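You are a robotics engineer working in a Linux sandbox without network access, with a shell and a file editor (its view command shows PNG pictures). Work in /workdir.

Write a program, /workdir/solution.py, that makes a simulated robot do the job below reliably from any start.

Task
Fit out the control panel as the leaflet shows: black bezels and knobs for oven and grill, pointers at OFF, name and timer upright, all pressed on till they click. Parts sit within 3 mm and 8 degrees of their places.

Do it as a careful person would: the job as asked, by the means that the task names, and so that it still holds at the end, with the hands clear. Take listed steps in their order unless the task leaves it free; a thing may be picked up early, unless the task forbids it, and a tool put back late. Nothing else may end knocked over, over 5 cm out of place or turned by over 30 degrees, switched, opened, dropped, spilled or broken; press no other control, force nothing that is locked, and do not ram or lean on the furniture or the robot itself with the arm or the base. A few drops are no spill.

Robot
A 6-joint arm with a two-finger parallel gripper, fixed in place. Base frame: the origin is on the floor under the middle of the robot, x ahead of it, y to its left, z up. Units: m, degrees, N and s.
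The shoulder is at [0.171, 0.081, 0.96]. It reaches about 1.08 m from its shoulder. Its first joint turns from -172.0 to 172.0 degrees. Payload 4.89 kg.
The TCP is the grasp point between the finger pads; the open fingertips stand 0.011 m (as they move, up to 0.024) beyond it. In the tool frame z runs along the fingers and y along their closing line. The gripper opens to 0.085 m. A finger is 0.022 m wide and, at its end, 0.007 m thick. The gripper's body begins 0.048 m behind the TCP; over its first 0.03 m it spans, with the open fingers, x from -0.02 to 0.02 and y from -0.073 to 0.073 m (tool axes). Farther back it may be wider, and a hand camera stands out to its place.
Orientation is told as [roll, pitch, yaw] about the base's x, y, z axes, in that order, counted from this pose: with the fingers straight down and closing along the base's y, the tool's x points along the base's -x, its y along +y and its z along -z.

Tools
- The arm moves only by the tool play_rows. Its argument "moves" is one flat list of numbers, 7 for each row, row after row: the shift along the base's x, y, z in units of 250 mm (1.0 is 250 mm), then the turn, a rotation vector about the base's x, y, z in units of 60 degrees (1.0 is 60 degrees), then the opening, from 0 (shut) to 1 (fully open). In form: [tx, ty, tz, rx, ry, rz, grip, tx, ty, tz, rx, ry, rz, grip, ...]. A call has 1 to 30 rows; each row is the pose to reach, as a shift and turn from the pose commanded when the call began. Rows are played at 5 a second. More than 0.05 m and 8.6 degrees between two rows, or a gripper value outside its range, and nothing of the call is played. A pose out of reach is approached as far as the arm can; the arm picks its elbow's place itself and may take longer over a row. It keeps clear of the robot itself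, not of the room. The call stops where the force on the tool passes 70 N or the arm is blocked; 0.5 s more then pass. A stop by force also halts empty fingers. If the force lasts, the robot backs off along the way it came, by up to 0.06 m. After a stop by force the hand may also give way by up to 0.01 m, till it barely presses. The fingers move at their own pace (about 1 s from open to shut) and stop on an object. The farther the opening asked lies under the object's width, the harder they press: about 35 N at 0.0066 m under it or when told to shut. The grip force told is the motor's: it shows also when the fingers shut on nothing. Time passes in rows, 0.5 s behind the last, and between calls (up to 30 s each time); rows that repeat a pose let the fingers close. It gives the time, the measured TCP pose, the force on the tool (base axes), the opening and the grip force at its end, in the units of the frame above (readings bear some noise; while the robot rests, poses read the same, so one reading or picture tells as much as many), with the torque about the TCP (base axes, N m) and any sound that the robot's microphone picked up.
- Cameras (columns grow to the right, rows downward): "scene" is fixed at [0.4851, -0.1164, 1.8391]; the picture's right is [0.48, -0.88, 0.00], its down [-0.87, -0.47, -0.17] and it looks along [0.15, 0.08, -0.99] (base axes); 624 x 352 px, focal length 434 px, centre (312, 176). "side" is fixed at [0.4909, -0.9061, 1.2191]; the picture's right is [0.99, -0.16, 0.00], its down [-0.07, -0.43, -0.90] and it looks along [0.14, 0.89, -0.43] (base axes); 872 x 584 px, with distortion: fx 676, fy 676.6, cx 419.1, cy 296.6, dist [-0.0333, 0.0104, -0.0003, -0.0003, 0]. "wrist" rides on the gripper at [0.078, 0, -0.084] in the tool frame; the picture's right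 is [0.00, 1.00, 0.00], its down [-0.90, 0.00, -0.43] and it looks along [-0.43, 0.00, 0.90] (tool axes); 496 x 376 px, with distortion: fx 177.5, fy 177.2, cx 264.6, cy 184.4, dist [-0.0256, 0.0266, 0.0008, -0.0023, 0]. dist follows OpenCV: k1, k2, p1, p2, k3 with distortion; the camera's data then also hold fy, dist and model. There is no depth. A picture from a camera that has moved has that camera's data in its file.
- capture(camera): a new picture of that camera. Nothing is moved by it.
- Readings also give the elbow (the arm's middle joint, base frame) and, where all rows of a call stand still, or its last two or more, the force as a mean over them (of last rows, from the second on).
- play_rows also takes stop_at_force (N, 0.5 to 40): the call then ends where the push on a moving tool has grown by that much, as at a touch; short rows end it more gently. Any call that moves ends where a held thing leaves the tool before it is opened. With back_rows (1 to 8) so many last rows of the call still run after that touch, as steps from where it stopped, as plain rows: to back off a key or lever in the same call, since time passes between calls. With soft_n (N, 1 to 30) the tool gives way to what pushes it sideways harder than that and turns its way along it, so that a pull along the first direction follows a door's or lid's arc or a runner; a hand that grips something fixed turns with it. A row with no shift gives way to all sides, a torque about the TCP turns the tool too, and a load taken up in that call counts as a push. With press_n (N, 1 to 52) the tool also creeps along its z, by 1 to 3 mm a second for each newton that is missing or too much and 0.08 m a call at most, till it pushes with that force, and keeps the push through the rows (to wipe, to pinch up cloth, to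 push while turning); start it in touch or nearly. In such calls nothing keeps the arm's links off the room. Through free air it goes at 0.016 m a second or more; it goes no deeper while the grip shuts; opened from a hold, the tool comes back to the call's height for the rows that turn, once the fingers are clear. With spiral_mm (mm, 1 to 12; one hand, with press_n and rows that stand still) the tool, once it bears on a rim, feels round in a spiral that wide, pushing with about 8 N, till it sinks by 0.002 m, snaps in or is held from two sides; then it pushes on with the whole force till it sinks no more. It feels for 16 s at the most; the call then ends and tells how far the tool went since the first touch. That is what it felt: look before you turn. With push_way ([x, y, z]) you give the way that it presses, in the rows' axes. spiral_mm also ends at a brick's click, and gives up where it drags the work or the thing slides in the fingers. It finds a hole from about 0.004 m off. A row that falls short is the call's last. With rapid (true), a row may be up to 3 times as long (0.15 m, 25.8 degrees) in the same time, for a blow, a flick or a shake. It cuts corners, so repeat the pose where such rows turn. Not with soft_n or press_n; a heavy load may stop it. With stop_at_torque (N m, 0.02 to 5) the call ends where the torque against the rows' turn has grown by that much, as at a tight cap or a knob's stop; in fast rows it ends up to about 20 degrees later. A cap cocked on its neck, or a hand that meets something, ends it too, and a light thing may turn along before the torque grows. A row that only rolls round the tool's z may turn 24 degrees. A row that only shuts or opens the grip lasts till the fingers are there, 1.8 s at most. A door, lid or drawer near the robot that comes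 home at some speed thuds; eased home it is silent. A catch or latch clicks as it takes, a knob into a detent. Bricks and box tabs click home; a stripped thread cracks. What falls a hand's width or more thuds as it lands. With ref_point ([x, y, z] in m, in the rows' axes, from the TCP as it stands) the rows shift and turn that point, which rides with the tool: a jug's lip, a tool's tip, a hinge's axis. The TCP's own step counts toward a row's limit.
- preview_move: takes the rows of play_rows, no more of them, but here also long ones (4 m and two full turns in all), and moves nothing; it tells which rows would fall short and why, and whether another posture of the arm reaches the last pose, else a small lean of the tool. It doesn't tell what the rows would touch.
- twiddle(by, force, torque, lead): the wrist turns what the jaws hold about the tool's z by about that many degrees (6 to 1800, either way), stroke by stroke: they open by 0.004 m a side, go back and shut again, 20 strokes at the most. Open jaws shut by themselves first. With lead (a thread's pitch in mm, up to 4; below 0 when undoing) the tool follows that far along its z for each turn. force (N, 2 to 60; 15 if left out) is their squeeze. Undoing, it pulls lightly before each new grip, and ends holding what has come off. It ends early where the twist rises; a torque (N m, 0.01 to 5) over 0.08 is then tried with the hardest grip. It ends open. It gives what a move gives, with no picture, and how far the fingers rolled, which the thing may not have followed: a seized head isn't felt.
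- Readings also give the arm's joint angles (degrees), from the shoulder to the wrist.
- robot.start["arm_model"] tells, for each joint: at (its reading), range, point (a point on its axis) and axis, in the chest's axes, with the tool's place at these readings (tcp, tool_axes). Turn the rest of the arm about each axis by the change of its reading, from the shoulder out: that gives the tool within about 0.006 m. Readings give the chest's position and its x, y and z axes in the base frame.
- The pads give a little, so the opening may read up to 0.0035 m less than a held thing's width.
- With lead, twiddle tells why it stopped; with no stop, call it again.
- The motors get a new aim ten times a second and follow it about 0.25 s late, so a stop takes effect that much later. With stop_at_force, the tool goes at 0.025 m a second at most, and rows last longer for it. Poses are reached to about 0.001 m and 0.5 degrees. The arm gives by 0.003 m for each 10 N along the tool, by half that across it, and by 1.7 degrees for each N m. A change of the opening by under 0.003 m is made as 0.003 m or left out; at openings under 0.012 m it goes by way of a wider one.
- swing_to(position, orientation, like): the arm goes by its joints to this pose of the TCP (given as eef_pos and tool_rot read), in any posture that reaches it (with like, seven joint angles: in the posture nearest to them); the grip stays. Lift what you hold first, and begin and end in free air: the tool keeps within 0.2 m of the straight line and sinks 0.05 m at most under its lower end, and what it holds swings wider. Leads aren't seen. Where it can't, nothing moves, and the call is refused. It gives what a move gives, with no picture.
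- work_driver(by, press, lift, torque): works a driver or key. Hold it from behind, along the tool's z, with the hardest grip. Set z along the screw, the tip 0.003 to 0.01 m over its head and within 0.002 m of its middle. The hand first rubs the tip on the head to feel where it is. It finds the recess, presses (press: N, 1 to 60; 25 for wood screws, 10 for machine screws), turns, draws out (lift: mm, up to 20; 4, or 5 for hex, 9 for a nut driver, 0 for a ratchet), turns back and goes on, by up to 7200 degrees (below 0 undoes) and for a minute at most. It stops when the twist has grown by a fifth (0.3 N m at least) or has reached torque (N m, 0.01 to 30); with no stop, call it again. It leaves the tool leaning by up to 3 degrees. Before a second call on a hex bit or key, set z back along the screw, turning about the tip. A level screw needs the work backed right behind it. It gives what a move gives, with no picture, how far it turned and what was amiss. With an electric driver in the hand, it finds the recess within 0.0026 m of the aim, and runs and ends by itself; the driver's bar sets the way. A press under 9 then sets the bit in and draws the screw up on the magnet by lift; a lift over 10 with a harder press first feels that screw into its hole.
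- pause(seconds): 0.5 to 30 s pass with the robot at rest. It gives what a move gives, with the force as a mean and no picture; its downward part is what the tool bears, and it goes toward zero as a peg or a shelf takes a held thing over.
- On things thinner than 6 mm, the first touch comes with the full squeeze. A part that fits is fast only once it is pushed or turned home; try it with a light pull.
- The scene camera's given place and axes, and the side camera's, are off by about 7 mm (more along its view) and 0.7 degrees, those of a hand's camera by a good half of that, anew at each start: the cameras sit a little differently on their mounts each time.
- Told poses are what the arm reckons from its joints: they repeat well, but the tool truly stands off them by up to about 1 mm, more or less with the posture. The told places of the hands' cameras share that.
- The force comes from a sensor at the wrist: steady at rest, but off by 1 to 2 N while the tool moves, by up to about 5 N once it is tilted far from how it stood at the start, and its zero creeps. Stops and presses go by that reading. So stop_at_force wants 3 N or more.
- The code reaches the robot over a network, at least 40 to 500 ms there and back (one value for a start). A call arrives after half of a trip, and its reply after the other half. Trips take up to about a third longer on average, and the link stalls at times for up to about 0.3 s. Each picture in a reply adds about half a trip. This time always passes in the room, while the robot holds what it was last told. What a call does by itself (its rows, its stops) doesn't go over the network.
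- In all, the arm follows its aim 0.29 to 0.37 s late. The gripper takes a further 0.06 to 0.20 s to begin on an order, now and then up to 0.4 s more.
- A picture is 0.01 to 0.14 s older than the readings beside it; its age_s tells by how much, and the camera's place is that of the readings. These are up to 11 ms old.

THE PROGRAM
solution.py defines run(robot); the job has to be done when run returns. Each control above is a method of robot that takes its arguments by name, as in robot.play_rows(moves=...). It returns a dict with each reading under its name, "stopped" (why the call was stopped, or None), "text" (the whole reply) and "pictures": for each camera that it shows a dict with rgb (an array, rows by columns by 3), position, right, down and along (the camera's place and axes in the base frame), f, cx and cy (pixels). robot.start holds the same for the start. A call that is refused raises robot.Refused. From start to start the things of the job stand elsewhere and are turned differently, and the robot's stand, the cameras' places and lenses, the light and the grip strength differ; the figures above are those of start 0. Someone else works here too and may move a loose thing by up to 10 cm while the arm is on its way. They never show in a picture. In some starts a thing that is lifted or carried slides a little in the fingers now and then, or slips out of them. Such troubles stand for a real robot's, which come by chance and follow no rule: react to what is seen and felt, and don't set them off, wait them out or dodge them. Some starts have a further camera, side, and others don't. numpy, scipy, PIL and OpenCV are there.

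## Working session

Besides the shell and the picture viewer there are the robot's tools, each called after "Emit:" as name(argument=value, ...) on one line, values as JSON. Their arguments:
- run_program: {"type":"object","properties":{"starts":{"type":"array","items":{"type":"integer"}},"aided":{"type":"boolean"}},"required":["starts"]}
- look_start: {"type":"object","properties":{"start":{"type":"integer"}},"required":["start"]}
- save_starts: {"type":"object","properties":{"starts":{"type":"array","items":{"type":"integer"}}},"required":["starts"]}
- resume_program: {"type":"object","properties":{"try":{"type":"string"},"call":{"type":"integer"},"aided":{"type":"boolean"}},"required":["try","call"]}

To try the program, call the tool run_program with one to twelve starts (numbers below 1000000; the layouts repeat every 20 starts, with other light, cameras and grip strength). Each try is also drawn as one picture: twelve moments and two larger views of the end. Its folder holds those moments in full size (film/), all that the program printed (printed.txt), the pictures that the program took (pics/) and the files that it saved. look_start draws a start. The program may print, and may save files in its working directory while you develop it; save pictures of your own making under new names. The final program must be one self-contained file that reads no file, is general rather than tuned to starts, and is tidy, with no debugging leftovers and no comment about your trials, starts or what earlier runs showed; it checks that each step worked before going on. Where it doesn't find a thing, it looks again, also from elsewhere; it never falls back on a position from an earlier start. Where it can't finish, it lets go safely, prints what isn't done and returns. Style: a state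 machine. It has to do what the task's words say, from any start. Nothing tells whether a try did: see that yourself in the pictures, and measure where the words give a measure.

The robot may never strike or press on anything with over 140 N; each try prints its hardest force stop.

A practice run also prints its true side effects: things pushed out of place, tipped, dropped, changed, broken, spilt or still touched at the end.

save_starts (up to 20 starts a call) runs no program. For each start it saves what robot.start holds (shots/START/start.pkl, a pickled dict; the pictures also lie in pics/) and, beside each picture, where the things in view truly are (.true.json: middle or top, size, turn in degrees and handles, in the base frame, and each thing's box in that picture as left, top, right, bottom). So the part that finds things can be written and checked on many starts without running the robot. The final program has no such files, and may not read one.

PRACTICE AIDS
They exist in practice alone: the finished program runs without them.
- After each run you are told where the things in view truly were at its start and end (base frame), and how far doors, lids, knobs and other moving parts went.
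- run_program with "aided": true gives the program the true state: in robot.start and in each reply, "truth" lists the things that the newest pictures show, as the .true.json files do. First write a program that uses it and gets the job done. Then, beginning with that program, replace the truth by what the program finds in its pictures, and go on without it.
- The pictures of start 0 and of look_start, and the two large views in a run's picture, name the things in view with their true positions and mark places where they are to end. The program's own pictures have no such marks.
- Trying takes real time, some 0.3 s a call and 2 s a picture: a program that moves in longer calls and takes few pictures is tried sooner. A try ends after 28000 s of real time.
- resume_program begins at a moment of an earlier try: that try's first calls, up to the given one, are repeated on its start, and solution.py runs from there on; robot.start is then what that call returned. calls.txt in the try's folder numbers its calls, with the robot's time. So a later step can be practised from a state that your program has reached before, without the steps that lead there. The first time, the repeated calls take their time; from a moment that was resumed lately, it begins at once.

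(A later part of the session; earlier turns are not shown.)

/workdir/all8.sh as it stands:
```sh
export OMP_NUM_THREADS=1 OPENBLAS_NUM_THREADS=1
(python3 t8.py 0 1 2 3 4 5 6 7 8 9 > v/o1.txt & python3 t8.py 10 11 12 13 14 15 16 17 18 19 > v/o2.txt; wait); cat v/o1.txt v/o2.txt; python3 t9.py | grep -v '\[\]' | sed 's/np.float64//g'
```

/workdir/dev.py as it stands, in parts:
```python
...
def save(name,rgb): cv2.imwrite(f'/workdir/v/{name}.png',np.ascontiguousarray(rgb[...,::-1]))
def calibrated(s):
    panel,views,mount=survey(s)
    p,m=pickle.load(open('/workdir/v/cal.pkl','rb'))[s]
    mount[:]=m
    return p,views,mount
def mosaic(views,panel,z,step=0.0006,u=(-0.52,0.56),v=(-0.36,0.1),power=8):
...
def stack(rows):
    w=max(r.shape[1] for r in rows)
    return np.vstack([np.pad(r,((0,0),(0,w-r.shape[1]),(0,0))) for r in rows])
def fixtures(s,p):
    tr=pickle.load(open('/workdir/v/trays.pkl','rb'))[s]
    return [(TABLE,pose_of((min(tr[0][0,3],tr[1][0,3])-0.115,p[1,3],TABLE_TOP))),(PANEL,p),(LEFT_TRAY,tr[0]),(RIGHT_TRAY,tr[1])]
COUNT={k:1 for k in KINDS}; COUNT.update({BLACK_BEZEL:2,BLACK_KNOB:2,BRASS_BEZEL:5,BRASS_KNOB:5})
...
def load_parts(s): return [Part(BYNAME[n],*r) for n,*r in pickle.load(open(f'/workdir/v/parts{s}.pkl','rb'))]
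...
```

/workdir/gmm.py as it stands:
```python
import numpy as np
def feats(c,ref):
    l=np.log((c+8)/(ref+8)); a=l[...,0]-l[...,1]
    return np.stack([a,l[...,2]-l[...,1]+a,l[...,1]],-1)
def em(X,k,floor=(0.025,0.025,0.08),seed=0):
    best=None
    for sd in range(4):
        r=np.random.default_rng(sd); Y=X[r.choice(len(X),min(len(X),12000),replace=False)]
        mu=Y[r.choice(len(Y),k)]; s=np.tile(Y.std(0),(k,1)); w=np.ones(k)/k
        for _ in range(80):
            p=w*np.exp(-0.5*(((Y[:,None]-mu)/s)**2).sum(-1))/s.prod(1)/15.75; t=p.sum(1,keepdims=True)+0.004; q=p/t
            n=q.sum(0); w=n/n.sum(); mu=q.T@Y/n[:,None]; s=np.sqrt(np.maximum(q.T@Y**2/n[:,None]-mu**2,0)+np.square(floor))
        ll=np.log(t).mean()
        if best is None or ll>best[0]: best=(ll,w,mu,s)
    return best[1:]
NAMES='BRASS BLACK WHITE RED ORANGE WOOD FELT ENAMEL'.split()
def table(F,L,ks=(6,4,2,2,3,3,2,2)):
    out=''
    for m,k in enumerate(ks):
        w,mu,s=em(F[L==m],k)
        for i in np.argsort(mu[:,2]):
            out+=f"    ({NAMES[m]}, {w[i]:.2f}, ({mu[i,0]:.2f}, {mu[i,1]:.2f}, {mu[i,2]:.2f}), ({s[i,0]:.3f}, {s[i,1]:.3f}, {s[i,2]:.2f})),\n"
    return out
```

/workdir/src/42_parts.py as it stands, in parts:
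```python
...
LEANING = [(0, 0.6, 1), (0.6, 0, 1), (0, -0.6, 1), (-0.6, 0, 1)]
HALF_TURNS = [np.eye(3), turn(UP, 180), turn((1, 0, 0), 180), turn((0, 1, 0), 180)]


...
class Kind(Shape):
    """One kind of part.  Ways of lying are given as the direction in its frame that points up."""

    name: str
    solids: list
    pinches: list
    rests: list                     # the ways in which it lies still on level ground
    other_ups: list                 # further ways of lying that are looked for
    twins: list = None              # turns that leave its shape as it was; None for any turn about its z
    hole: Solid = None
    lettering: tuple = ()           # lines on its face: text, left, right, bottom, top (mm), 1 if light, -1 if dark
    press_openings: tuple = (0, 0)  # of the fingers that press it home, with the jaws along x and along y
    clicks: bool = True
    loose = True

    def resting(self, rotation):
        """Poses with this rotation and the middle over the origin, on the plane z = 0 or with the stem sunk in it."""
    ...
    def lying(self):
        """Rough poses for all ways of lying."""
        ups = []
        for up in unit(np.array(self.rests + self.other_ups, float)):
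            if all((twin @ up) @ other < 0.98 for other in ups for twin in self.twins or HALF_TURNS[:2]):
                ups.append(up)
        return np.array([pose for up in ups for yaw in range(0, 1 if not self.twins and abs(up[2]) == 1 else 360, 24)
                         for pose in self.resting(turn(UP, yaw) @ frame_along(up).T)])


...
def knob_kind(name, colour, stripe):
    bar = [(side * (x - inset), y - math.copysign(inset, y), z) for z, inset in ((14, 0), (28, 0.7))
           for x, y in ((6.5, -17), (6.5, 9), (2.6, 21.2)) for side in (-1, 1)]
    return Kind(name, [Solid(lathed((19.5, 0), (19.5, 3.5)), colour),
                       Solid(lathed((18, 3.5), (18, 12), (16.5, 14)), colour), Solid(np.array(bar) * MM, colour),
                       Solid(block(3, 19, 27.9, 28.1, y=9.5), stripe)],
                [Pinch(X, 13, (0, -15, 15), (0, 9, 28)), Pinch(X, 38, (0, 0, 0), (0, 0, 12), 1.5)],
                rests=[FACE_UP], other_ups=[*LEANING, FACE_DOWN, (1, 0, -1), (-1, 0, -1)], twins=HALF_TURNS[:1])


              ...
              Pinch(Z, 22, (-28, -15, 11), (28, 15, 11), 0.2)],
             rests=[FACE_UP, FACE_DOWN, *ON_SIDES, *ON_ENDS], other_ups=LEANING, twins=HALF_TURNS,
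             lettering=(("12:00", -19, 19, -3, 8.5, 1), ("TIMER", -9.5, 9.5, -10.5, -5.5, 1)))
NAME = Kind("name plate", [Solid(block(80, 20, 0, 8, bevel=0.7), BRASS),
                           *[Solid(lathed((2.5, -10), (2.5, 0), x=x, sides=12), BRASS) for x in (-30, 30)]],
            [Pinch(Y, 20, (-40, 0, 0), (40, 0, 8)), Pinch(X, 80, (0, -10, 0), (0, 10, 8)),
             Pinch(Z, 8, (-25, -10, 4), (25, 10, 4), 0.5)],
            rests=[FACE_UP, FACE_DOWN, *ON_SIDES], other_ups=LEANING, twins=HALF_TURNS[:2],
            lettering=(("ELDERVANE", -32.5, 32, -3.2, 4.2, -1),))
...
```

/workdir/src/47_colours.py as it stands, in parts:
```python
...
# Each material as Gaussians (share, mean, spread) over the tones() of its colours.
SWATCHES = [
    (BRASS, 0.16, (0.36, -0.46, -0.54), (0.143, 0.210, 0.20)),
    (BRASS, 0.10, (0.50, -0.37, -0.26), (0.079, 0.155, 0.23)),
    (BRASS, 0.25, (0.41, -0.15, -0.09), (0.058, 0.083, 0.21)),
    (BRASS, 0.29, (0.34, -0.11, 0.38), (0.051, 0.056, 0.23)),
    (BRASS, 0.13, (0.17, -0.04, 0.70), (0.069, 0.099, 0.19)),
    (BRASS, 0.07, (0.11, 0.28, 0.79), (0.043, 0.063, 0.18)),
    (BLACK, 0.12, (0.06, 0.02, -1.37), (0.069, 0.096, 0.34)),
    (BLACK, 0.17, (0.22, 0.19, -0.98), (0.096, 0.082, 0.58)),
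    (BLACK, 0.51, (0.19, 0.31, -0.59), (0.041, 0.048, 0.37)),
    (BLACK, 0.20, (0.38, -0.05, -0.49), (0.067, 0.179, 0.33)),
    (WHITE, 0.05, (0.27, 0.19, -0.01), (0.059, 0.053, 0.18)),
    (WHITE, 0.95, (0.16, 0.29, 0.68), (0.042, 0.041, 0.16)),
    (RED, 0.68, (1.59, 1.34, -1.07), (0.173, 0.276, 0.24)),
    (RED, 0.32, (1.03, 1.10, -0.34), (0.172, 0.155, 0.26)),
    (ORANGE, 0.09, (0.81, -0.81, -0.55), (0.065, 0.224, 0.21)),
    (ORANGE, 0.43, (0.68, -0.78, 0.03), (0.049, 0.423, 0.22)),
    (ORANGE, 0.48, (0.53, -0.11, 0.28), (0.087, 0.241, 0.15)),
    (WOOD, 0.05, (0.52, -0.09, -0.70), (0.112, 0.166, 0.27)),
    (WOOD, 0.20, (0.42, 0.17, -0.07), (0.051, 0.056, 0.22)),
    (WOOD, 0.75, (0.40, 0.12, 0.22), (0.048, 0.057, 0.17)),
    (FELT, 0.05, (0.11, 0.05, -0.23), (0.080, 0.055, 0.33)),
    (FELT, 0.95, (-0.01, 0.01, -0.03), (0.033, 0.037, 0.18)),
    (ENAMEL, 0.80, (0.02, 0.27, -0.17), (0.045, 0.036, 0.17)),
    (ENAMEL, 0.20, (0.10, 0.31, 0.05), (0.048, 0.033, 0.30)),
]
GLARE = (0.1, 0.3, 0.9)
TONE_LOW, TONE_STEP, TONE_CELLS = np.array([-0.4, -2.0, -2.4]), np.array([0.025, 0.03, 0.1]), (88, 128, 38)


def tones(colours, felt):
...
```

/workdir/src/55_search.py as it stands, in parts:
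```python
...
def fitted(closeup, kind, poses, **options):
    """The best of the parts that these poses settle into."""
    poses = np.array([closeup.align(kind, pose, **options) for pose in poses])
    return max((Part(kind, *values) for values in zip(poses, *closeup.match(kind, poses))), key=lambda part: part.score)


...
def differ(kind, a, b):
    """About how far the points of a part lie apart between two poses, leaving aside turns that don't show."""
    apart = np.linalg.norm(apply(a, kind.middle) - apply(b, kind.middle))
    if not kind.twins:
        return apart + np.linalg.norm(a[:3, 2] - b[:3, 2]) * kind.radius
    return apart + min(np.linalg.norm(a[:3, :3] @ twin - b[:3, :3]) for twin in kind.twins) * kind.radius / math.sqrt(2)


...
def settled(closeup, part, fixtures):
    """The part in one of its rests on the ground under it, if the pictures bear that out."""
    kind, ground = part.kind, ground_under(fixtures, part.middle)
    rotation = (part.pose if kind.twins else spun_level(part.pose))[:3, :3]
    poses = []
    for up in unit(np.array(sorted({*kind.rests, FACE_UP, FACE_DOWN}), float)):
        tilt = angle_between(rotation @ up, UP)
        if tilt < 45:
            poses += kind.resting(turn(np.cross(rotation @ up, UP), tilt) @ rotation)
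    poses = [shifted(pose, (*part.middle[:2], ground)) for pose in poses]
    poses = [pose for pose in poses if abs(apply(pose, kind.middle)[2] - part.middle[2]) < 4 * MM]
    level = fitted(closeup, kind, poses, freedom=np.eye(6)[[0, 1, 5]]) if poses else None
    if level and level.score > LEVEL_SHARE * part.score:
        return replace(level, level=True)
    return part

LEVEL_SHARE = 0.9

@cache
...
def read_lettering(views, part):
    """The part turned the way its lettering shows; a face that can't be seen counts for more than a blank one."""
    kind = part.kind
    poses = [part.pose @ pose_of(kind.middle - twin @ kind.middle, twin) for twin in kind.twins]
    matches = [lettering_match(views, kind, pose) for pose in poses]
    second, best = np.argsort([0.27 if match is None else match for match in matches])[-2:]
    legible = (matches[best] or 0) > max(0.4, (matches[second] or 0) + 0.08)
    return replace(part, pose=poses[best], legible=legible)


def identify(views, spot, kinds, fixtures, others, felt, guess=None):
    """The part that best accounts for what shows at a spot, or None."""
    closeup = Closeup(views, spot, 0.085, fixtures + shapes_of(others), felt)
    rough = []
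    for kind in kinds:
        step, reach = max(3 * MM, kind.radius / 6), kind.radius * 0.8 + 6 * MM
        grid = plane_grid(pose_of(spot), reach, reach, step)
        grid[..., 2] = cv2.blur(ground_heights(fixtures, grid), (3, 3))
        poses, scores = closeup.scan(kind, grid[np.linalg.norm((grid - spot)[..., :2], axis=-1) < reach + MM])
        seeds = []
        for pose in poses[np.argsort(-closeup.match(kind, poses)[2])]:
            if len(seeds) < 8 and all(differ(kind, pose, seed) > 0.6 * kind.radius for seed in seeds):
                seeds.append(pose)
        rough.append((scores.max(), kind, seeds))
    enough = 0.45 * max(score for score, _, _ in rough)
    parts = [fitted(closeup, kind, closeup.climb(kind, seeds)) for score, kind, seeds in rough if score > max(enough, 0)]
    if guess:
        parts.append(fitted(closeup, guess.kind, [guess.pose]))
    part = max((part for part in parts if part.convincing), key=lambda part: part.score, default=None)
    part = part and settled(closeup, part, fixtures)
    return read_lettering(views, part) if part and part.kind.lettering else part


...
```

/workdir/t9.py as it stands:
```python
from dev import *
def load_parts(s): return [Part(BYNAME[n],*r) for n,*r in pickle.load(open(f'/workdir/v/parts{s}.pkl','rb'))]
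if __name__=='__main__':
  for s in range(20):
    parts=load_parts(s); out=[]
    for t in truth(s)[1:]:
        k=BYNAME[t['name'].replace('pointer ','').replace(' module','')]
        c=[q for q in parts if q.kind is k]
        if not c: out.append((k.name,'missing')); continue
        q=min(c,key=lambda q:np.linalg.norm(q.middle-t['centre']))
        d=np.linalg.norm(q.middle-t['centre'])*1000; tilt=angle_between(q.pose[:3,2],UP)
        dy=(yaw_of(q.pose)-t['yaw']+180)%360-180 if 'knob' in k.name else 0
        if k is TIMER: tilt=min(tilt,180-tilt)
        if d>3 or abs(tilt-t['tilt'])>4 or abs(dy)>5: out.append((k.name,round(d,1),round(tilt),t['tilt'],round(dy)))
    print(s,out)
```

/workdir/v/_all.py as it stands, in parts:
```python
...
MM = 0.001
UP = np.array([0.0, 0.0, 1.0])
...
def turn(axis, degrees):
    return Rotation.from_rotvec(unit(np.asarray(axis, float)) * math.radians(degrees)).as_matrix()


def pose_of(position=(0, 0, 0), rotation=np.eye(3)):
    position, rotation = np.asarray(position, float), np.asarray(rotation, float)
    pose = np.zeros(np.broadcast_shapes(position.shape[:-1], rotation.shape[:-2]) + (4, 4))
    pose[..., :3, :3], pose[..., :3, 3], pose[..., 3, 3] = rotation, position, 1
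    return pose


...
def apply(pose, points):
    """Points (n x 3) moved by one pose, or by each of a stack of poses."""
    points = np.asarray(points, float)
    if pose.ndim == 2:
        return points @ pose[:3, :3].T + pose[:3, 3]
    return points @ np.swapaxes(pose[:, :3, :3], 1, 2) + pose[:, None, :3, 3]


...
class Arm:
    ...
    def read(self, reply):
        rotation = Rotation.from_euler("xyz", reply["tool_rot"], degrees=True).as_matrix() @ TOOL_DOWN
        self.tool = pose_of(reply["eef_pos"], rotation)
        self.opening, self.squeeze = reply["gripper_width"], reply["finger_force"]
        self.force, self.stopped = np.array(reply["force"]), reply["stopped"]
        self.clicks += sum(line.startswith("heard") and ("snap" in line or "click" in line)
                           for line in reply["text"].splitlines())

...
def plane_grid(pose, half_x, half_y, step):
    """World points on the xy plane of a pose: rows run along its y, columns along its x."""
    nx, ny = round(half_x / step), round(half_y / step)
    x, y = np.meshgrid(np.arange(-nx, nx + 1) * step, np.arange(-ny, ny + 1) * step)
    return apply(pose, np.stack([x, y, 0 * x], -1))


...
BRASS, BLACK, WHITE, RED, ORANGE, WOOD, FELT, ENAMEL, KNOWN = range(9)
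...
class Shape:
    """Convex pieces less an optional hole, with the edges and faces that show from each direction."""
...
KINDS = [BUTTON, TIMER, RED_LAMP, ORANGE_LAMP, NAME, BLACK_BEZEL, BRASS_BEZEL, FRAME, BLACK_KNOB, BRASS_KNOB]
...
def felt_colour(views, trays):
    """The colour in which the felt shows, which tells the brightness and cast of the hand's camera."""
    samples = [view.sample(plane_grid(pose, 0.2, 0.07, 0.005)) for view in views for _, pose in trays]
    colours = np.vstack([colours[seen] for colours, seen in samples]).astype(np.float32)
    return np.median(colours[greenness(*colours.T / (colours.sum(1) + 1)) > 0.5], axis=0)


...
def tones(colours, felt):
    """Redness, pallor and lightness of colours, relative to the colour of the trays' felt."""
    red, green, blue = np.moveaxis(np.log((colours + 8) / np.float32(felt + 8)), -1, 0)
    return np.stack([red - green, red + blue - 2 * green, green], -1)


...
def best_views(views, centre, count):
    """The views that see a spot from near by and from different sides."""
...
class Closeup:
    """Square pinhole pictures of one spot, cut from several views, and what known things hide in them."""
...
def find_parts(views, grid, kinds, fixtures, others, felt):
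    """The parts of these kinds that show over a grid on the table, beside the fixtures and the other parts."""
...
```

View /workdir/v/b.png

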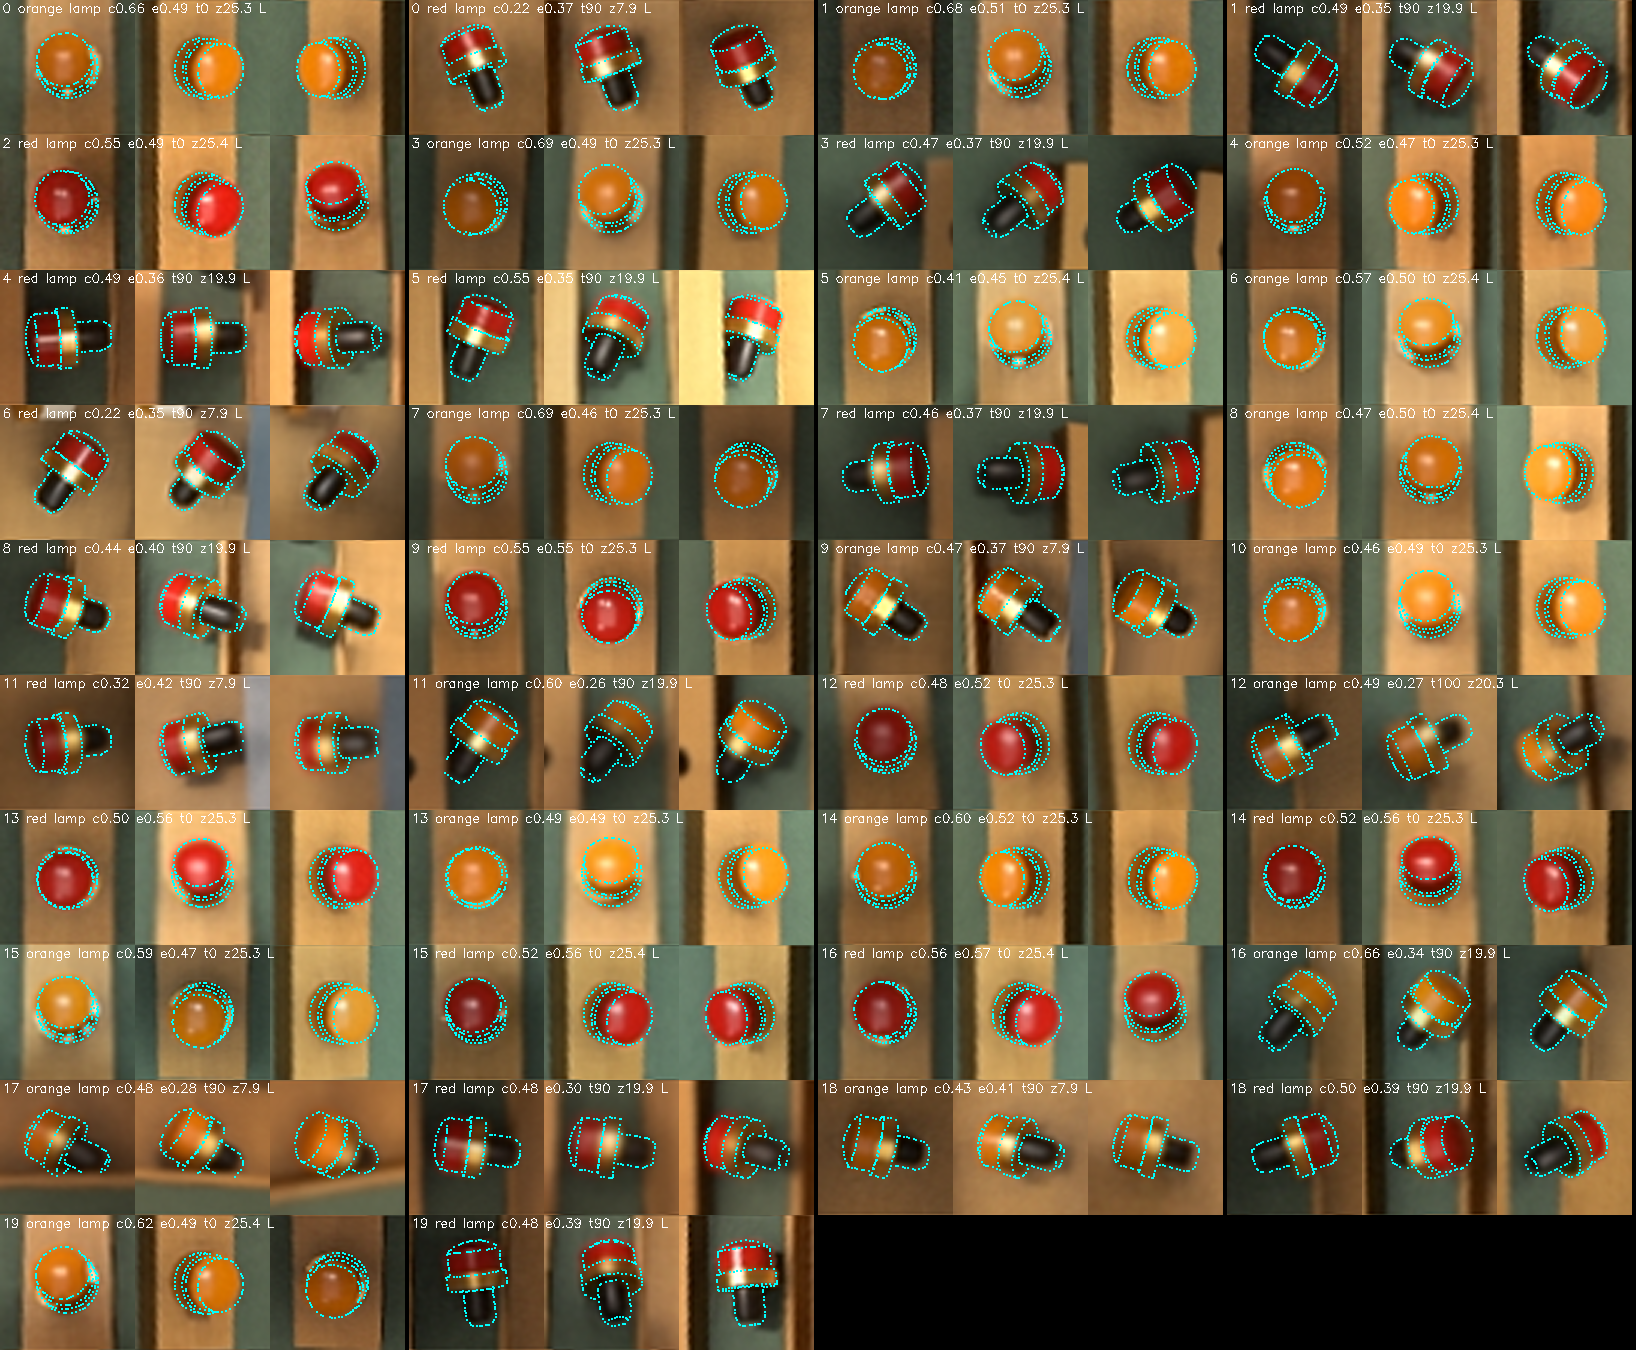

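View /workdir/v/a.png

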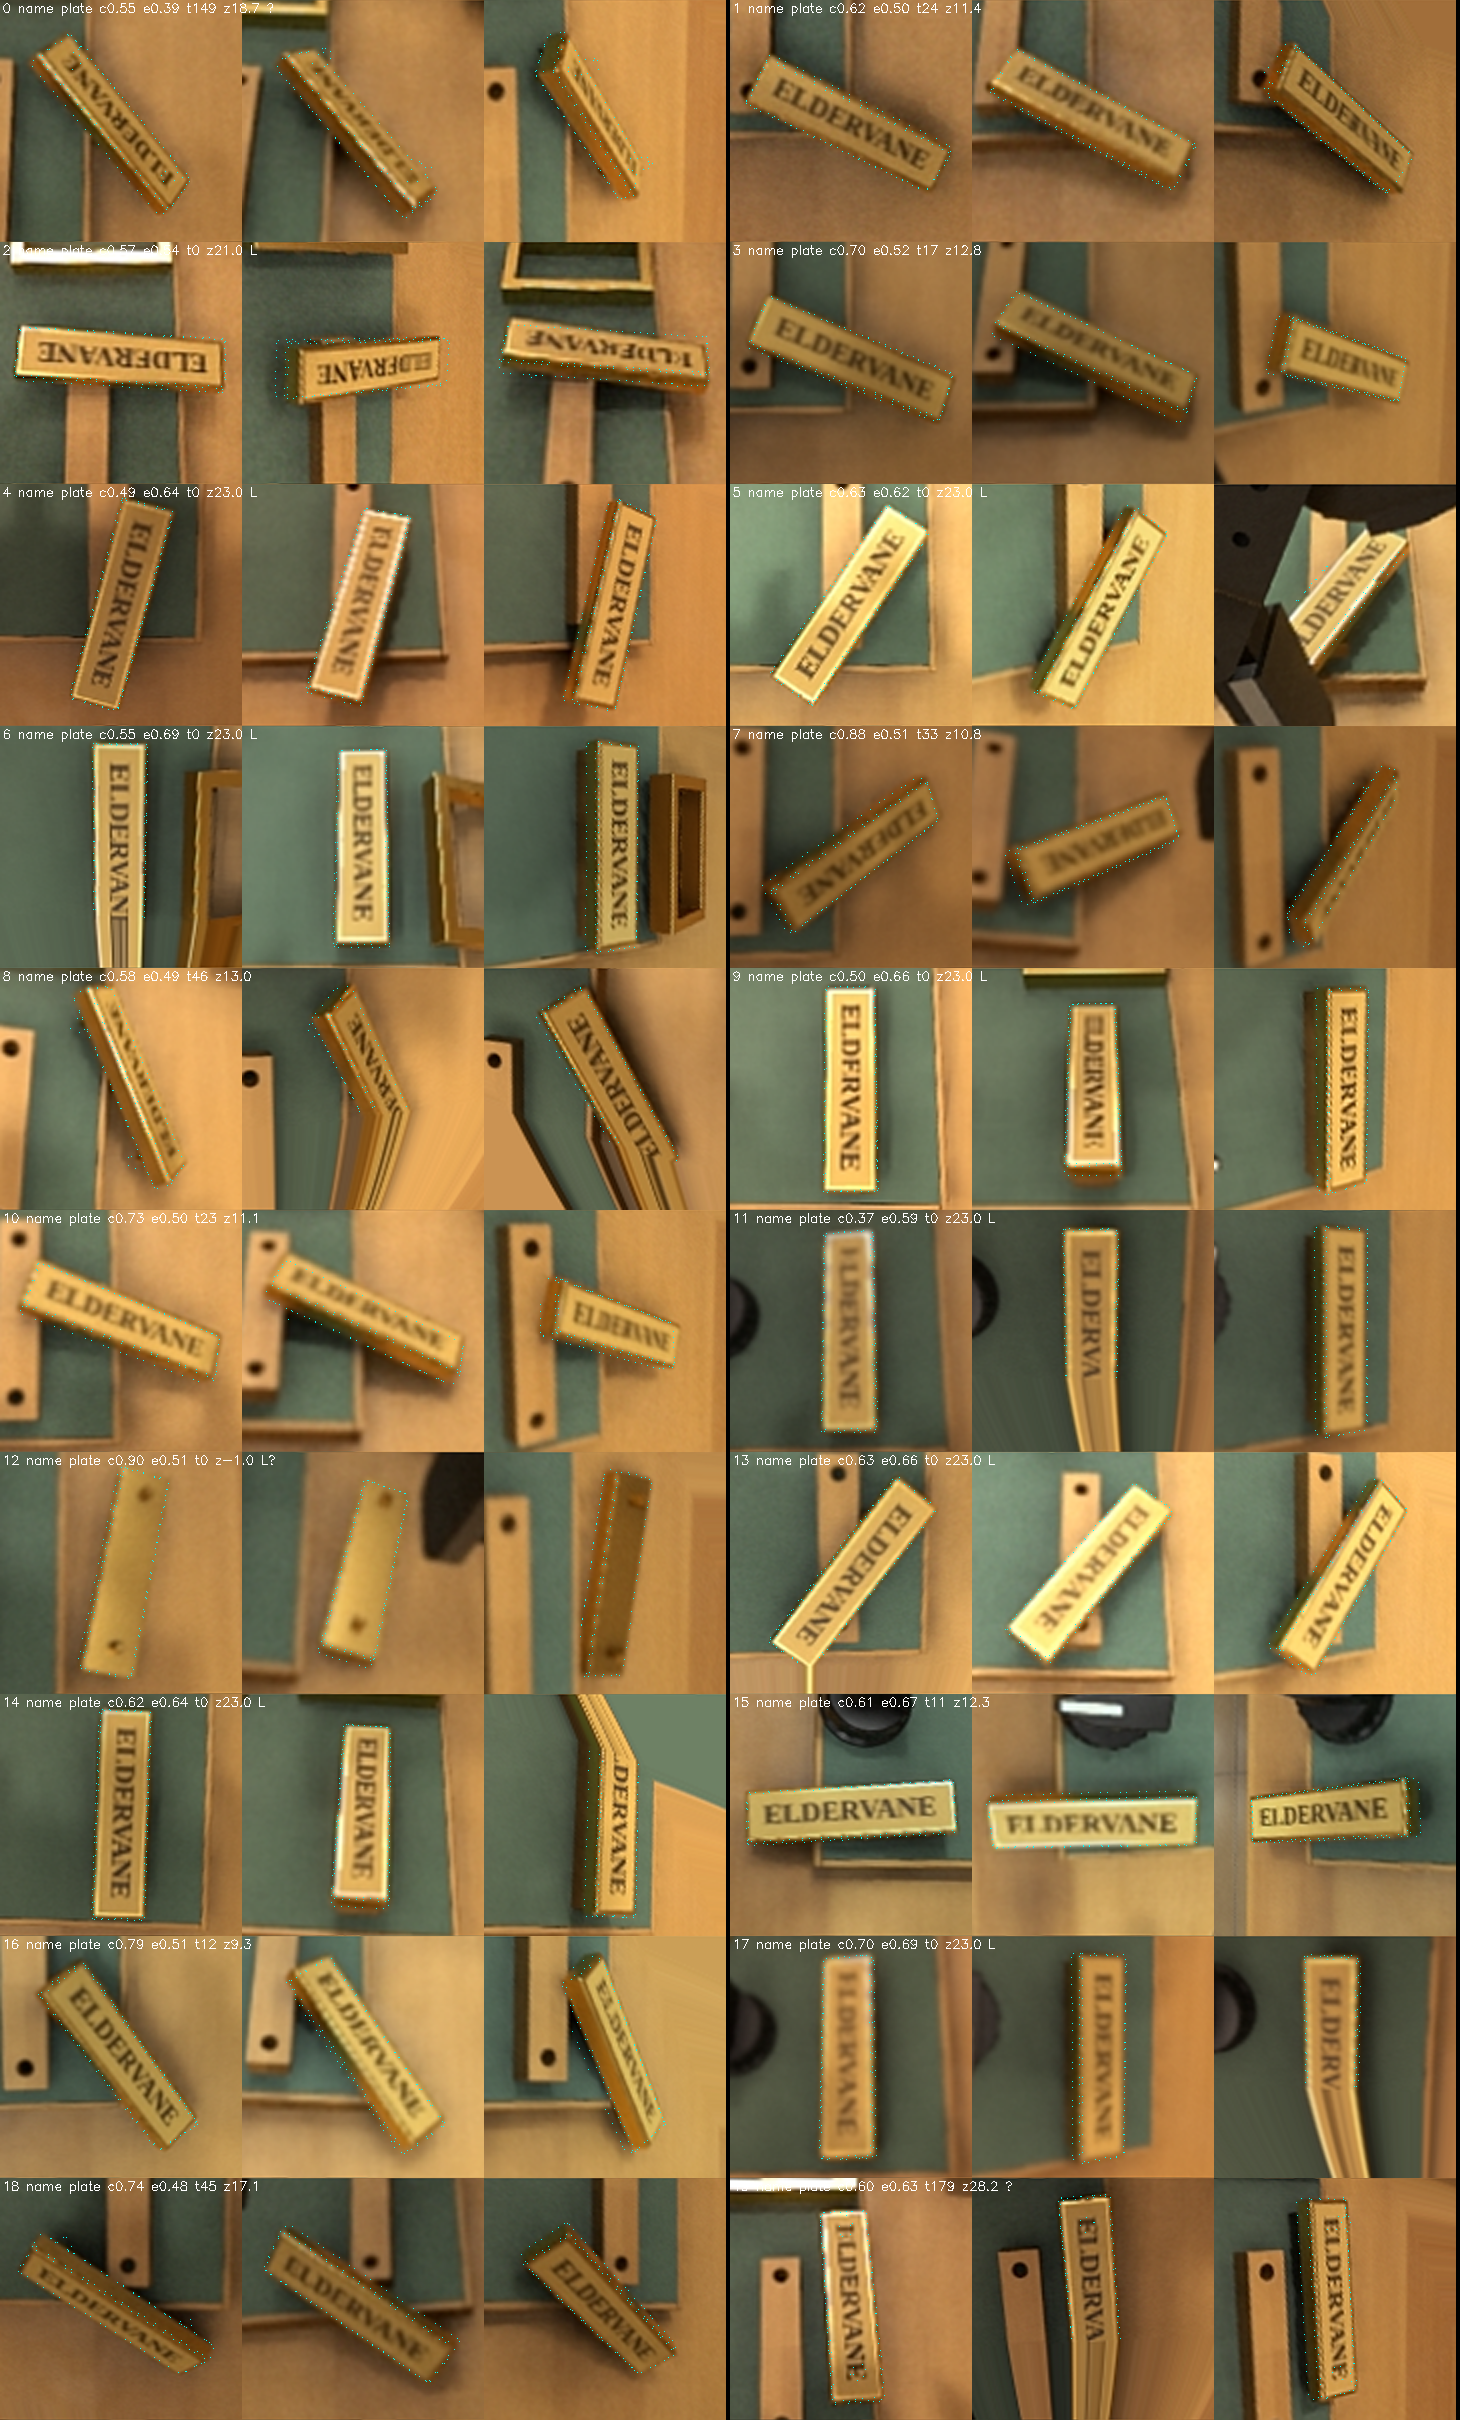

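```bash
cd /workdir; python3 - <<'E'
p='/workdir/src/42_parts.py'; s=open(p).read()
s=s.replace('''HALF_TURNS = [np.eye(3), turn(UP, 180), turn((1, 0, 0), 180), turn((0, 1, 0), 180)]
''','''

def half_turns(height):
    """The moves that leave a box as it was whose centre is at this height (mm)."""
    centre = UP * height * MM
    rotations = [np.eye(3)] + [turn(axis, 180) for axis in np.eye(3)]
    return [pose_of(centre - rotation @ centre, rotation) for rotation in rotations]
''')
s=s.replace("# turns that leave its shape as it was; None for any turn about its z","# moves that leave its body as it was; None for any turn about its z")
s=s.replace("if all((twin @ up) @ other < 0.98 for other in ups for twin in self.twins or HALF_TURNS[:2]):","if all(twin[:3, :3] @ up @ other < 0.98 for other in ups for twin in self.twins or [np.eye(4)]):")
s=s.replace("twins=HALF_TURNS[:1]","twins=[np.eye(4)]").replace("other_ups=LEANING, twins=HALF_TURNS,","other_ups=LEANING, twins=half_turns(11),").replace("twins=HALF_TURNS[:2]","twins=half_turns(4)").replace("twins=HALF_TURNS,","twins=half_turns(5.5),")
open(p,'w').write(s)
p='/workdir/src/55_search.py'; s=open(p).read()
s=s.replace('''    apart = np.linalg.norm(apply(a, kind.middle) - apply(b, kind.middle))
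    if not kind.twins:
        return apart + np.linalg.norm(a[:3, 2] - b[:3, 2]) * kind.radius
    return apart + min(np.linalg.norm(a[:3, :3] @ twin - b[:3, :3]) for twin in kind.twins) * kind.radius / math.sqrt(2)
''','''    points = kind.corners if kind.twins else kind.middle + np.outer((-1, 1), UP) * kind.radius
    return min(np.linalg.norm(apply(a @ twin, points) - apply(b, points), axis=1).max()
               for twin in kind.twins or [np.eye(4)])
''')
s=s.replace("    poses = [part.pose @ pose_of(kind.middle - twin @ kind.middle, twin) for twin in kind.twins]\n","    poses = [part.pose @ twin for twin in kind.twins]\n")
s=s.replace('''    part = part and settled(closeup, part, fixtures)
    return read_lettering(views, part) if part and part.kind.lettering else part
''','''    if part and part.kind.lettering:
        part = read_lettering(views, part)
        part = replace(fitted(closeup, part.kind, [part.pose]), legible=part.legible)
    return part and settled(closeup, part, fixtures)
''')
s=s.replace('''    if level and level.score > LEVEL_SHARE * part.score:
        return replace(level, level=True)
    return part

LEVEL_SHARE = 0.9
''','''    if level: LOG.append((part,level))
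    if level and level.score > 0.9 * part.score:
        return replace(level, level=True, legible=part.legible)
    return part

LOG=[]
''')
open(p,'w').write(s)
E
cat > t14.py <<'E'
from dev import *
import gmm
F=[];L=[];G=[]
class Plain(Shape):
    pass
rng=np.random.default_rng(0)
for s in range(20):
    p,views,m=calibrated(s); fx=fixtures(s,p); views=views[1:]; felt=felt_colour(views,fx[2:])
    parts=[q for q in load_parts(s)]
    for q in parts:
        if q.edges<0.3 and q.kind.radius>0.02: continue
        if q.kind is NAME and not q.legible: continue
        sh=Shape(*q.kind.solids); sh.hole=q.kind.hole
        others=[(o.kind,o.pose) for o in parts if o is not q]
        vs=best_views(views,q.middle,6)
        cu=Closeup(vs,q.middle,q.kind.radius+0.02,fx+others+[(sh,q.pose)],felt)
        bg=Closeup(vs,q.middle,q.kind.radius+0.02,fx+others,felt)
        mine=cu.depth<bg.depth-1e-4
        lab=np.where(cu.depth>0,cu.ground,KNOWN).astype(np.uint8)
        lab[(~mine)&(lab<WOOD)]=KNOWN
        pure=cv2.morphologyEx(lab,cv2.MORPH_GRADIENT,np.ones((3,3),np.uint8))==0
        pure&=(lab<WOOD)|(cv2.morphologyEx(lab,cv2.MORPH_GRADIENT,np.ones((7,7),np.uint8))==0)
        ok=pure&(lab!=KNOWN)&(cu.colours.min(-1)<=235)
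        for mat in np.unique(lab[ok]):
            c=cu.colours[ok&(lab==mat)]
            n=400 if mat<WOOD else 150
            if mat==BLACK and q.kind.radius<0.02: n=600
            c=c[rng.choice(len(c),min(n,len(c)*2))]
            F.append(tones(c,felt)); L.append(np.full(len(c),mat)); G.append(c)
F=np.vstack(F);L=np.concatenate(L)
pickle.dump((F,L,np.vstack(G)),open('v/tones.pkl','wb'))
print(np.bincount(L))
print(gmm.table(F,L,(6,4,2,3,4,4,3,2)))
E
python3 t14.py
```

```text
[111464  76910  13496   7600   7600  59156  58800   3294]
    (BRASS, 0.03, (0.45, -0.79, -0.72), (0.154, 0.213, 0.21)),
    (BRASS, 0.14, (0.39, -0.40, -0.54), (0.175, 0.171, 0.19)),
    (BRASS, 0.20, (0.49, -0.24, -0.29), (0.116, 0.181, 0.21)),
    (BRASS, 0.25, (0.42, -0.12, -0.01), (0.054, 0.077, 0.21)),
    (BRASS, 0.26, (0.33, -0.09, 0.43), (0.054, 0.066, 0.21)),
    (BRASS, 0.12, (0.16, 0.06, 0.72), (0.058, 0.145, 0.18)),
    (BLACK, 0.09, (0.16, 0.01, -1.42), (0.179, 0.103, 0.31)),
    (BLACK, 0.26, (0.29, 0.19, -0.96), (0.111, 0.092, 0.50)),
    (BLACK, 0.40, (0.21, 0.31, -0.58), (0.045, 0.047, 0.38)),
    (BLACK, 0.25, (0.41, -0.06, -0.55), (0.072, 0.179, 0.33)),
    (WHITE, 0.09, (0.32, 0.22, -0.09), (0.076, 0.058, 0.22)),
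    (WHITE, 0.91, (0.18, 0.27, 0.64), (0.042, 0.033, 0.18)),
    (RED, 0.35, (1.70, 1.43, -1.17), (0.116, 0.149, 0.24)),
    (RED, 0.39, (1.40, 1.06, -1.05), (0.156, 0.259, 0.33)),
    (RED, 0.26, (0.93, 0.91, -0.35), (0.177, 0.240, 0.33)),
    (ORANGE, 0.10, (0.79, -0.83, -0.46), (0.056, 0.252, 0.19)),
    (ORANGE, 0.42, (0.70, -0.77, -0.02), (0.045, 0.426, 0.22)),
    (ORANGE, 0.39, (0.59, -0.19, 0.22), (0.064, 0.260, 0.14)),
    (ORANGE, 0.09, (0.43, 0.12, 0.43), (0.096, 0.115, 0.14)),
    (WOOD, 0.02, (0.67, -0.30, -0.94), (0.062, 0.156, 0.20)),
    (WOOD, 0.03, (0.51, -0.02, -0.61), (0.069, 0.113, 0.22)),
    (WOOD, 0.34, (0.45, 0.16, -0.02), (0.040, 0.054, 0.21)),
    (WOOD, 0.62, (0.42, 0.10, 0.25), (0.042, 0.055, 0.15)),
    (FELT, 0.06, (0.03, 0.01, -0.45), (0.033, 0.043, 0.20)),
    (FELT, 0.00, (0.12, 0.08, -0.27), (0.049, 0.047, 0.31)),
    (FELT, 0.93, (0.00, -0.00, -0.03), (0.031, 0.035, 0.16)),
    (ENAMEL, 0.35, (0.17, 0.25, -0.71), (0.061, 0.041, 0.13)),
    (ENAMEL, 0.65, (0.08, 0.29, 0.01), (0.051, 0.037, 0.23)),
```

```bash
cd /workdir; python3 - <<'E'
import re
p='/workdir/src/47_colours.py'; s=open(p).read()
new='''SWATCHES = [
    (BRASS, 0.03, (0.45, -0.79, -0.72), (0.154, 0.213, 0.21)),
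    (BRASS, 0.14, (0.39, -0.40, -0.54), (0.175, 0.171, 0.19)),
    (BRASS, 0.20, (0.49, -0.24, -0.29), (0.116, 0.181, 0.21)),
    (BRASS, 0.25, (0.42, -0.12, -0.01), (0.054, 0.077, 0.21)),
    (BRASS, 0.26, (0.33, -0.09, 0.43), (0.054, 0.066, 0.21)),
    (BRASS, 0.12, (0.16, 0.06, 0.72), (0.058, 0.145, 0.18)),
    (BLACK, 0.09, (0.16, 0.01, -1.42), (0.179, 0.103, 0.31)),
    (BLACK, 0.26, (0.29, 0.19, -0.96), (0.111, 0.092, 0.50)),
    (BLACK, 0.40, (0.21, 0.31, -0.58), (0.045, 0.047, 0.38)),
    (BLACK, 0.25, (0.41, -0.06, -0.55), (0.072, 0.179, 0.33)),
    (WHITE, 0.09, (0.32, 0.22, -0.09), (0.076, 0.058, 0.22)),
    (WHITE, 0.91, (0.18, 0.27, 0.64), (0.042, 0.040, 0.18)),
    (RED, 0.35, (1.70, 1.43, -1.17), (0.116, 0.149, 0.24)),
    (RED, 0.39, (1.40, 1.06, -1.05), (0.156, 0.259, 0.33)),
    (RED, 0.26, (0.93, 0.91, -0.35), (0.177, 0.240, 0.33)),
    (ORANGE, 0.10, (0.79, -0.83, -0.46), (0.056, 0.252, 0.19)),
    (ORANGE, 0.47, (0.70, -0.77, -0.02), (0.050, 0.426, 0.22)),
    (ORANGE, 0.43, (0.59, -0.19, 0.22), (0.070, 0.260, 0.15)),
    (WOOD, 0.02, (0.67, -0.30, -0.94), (0.062, 0.156, 0.20)),
    (WOOD, 0.03, (0.51, -0.02, -0.61), (0.069, 0.113, 0.22)),
    (WOOD, 0.34, (0.45, 0.16, -0.02), (0.040, 0.054, 0.21)),
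    (WOOD, 0.61, (0.42, 0.10, 0.25), (0.042, 0.055, 0.15)),
    (FELT, 0.07, (0.04, 0.02, -0.43), (0.045, 0.047, 0.25)),
    (FELT, 0.93, (0.00, 0.00, -0.03), (0.031, 0.035, 0.16)),
    (ENAMEL, 0.10, (0.15, 0.25, -0.65), (0.061, 0.041, 0.20)),
    (ENAMEL, 0.55, (0.03, 0.27, -0.17), (0.045, 0.036, 0.17)),
    (ENAMEL, 0.35, (0.09, 0.30, 0.03), (0.050, 0.036, 0.27)),
]
GLARE = (0.13, 0.15, 0.8)'''
s=re.sub(r'SWATCHES = \[.*?\]\nGLARE = [^\n]*',new,s,flags=re.S)
open(p,'w').write(s)
E
cat > t8.py <<'E'
from dev import *
for s in map(int,sys.argv[1:]):
    p,views,m=calibrated(s); fx=fixtures(s,p); views=views[1:]; felt=felt_colour(views,fx[2:]); t=time.time()
    grid=plane_grid(p@pose_of((0.02,-0.13,-0.038)),0.56,0.21,0.002)
    if 'LOG' in globals(): LOG.clear()
    parts=find_parts(views,grid,KINDS,fx,[],felt)
    pickle.dump([(q.kind.name,q.pose,q.colour,q.edges,q.score,q.level,q.legible) for q in parts],open(f'v/parts{s}.pkl','wb'))
    if 'LOG' in globals(): pickle.dump([[(q.kind.name,q.pose,q.colour,q.edges,q.score) for q in l] for l in LOG],open(f'v/log{s}.pkl','wb'))
    bad={k.name:sum(q.kind is k for q in parts)-COUNT[k] for k in KINDS if sum(q.kind is k for q in parts)!=COUNT[k]}
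    print(s,round(time.time()-t),bad,'mincol',min((round(float(q.colour),2),q.kind.name) for q in parts),'minedge',min((round(float(q.edges),2),q.kind.name) for q in parts),[q.kind.name for q in parts if not q.legible],flush=True)
E
bash all8.sh; cat > t15.py <<'E'
from dev import *
rows=[]
for s in (2,10):
    p,views,m=calibrated(s); rows.append(mosaic(views[1:],p,0.755,0.0007,v=(-0.33,-0.02)))
save('a',stack(rows))
E
python3 t15.py
```

```text
0 24 {'button': 1, 'brass knob': 1} mincol (0.37, 'brass bezel') minedge (0.31, 'brass knob') []
1 20 {} mincol (0.42, 'button') minedge (0.36, 'red lamp') []
2 20 {} mincol (0.47, 'orange lamp') minedge (0.19, 'timer') []
3 19 {} mincol (0.54, 'red lamp') minedge (0.37, 'red lamp') []
4 19 {} mincol (0.57, 'orange lamp') minedge (0.36, 'red lamp') []
5 21 {} mincol (0.27, 'orange lamp') minedge (0.35, 'red lamp') []
6 20 {} mincol (0.44, 'red lamp') minedge (0.38, 'red lamp') []
7 20 {} mincol (0.54, 'red lamp') minedge (0.37, 'red lamp') []
8 19 {} mincol (0.45, 'button') minedge (0.4, 'red lamp') []
9 20 {} mincol (0.53, 'button') minedge (0.37, 'orange lamp') []
10 22 {} mincol (0.44, 'red lamp') minedge (0.37, 'red lamp') []
11 19 {} mincol (0.53, 'red lamp') minedge (0.26, 'orange lamp') []
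12 18 {} mincol (0.57, 'orange lamp') minedge (0.27, 'orange lamp') ['name plate']
13 18 {} mincol (0.49, 'orange lamp') minedge (0.47, 'button') []
14 20 {} mincol (0.48, 'button') minedge (0.52, 'orange lamp') []
15 19 {'brass knob': 1} mincol (0.43, 'brass bezel') minedge (0.25, 'brass knob') []
16 19 {'brass knob': 1} mincol (0.28, 'brass bezel') minedge (0.26, 'brass knob') []
17 20 {} mincol (0.57, 'orange lamp') minedge (0.28, 'orange lamp') []
18 21 {} mincol (0.53, 'orange lamp') minedge (0.39, 'red lamp') ['timer']
19 20 {} mincol (0.54, 'black bezel') minedge (0.39, 'red lamp') []
0 [('brass bezel', (1.0), 14, 22, 0)]
2 [('timer', (6.2), 0, 33, 0)]
17 [('brass knob', (1.8), 27, 31, 15)]
```

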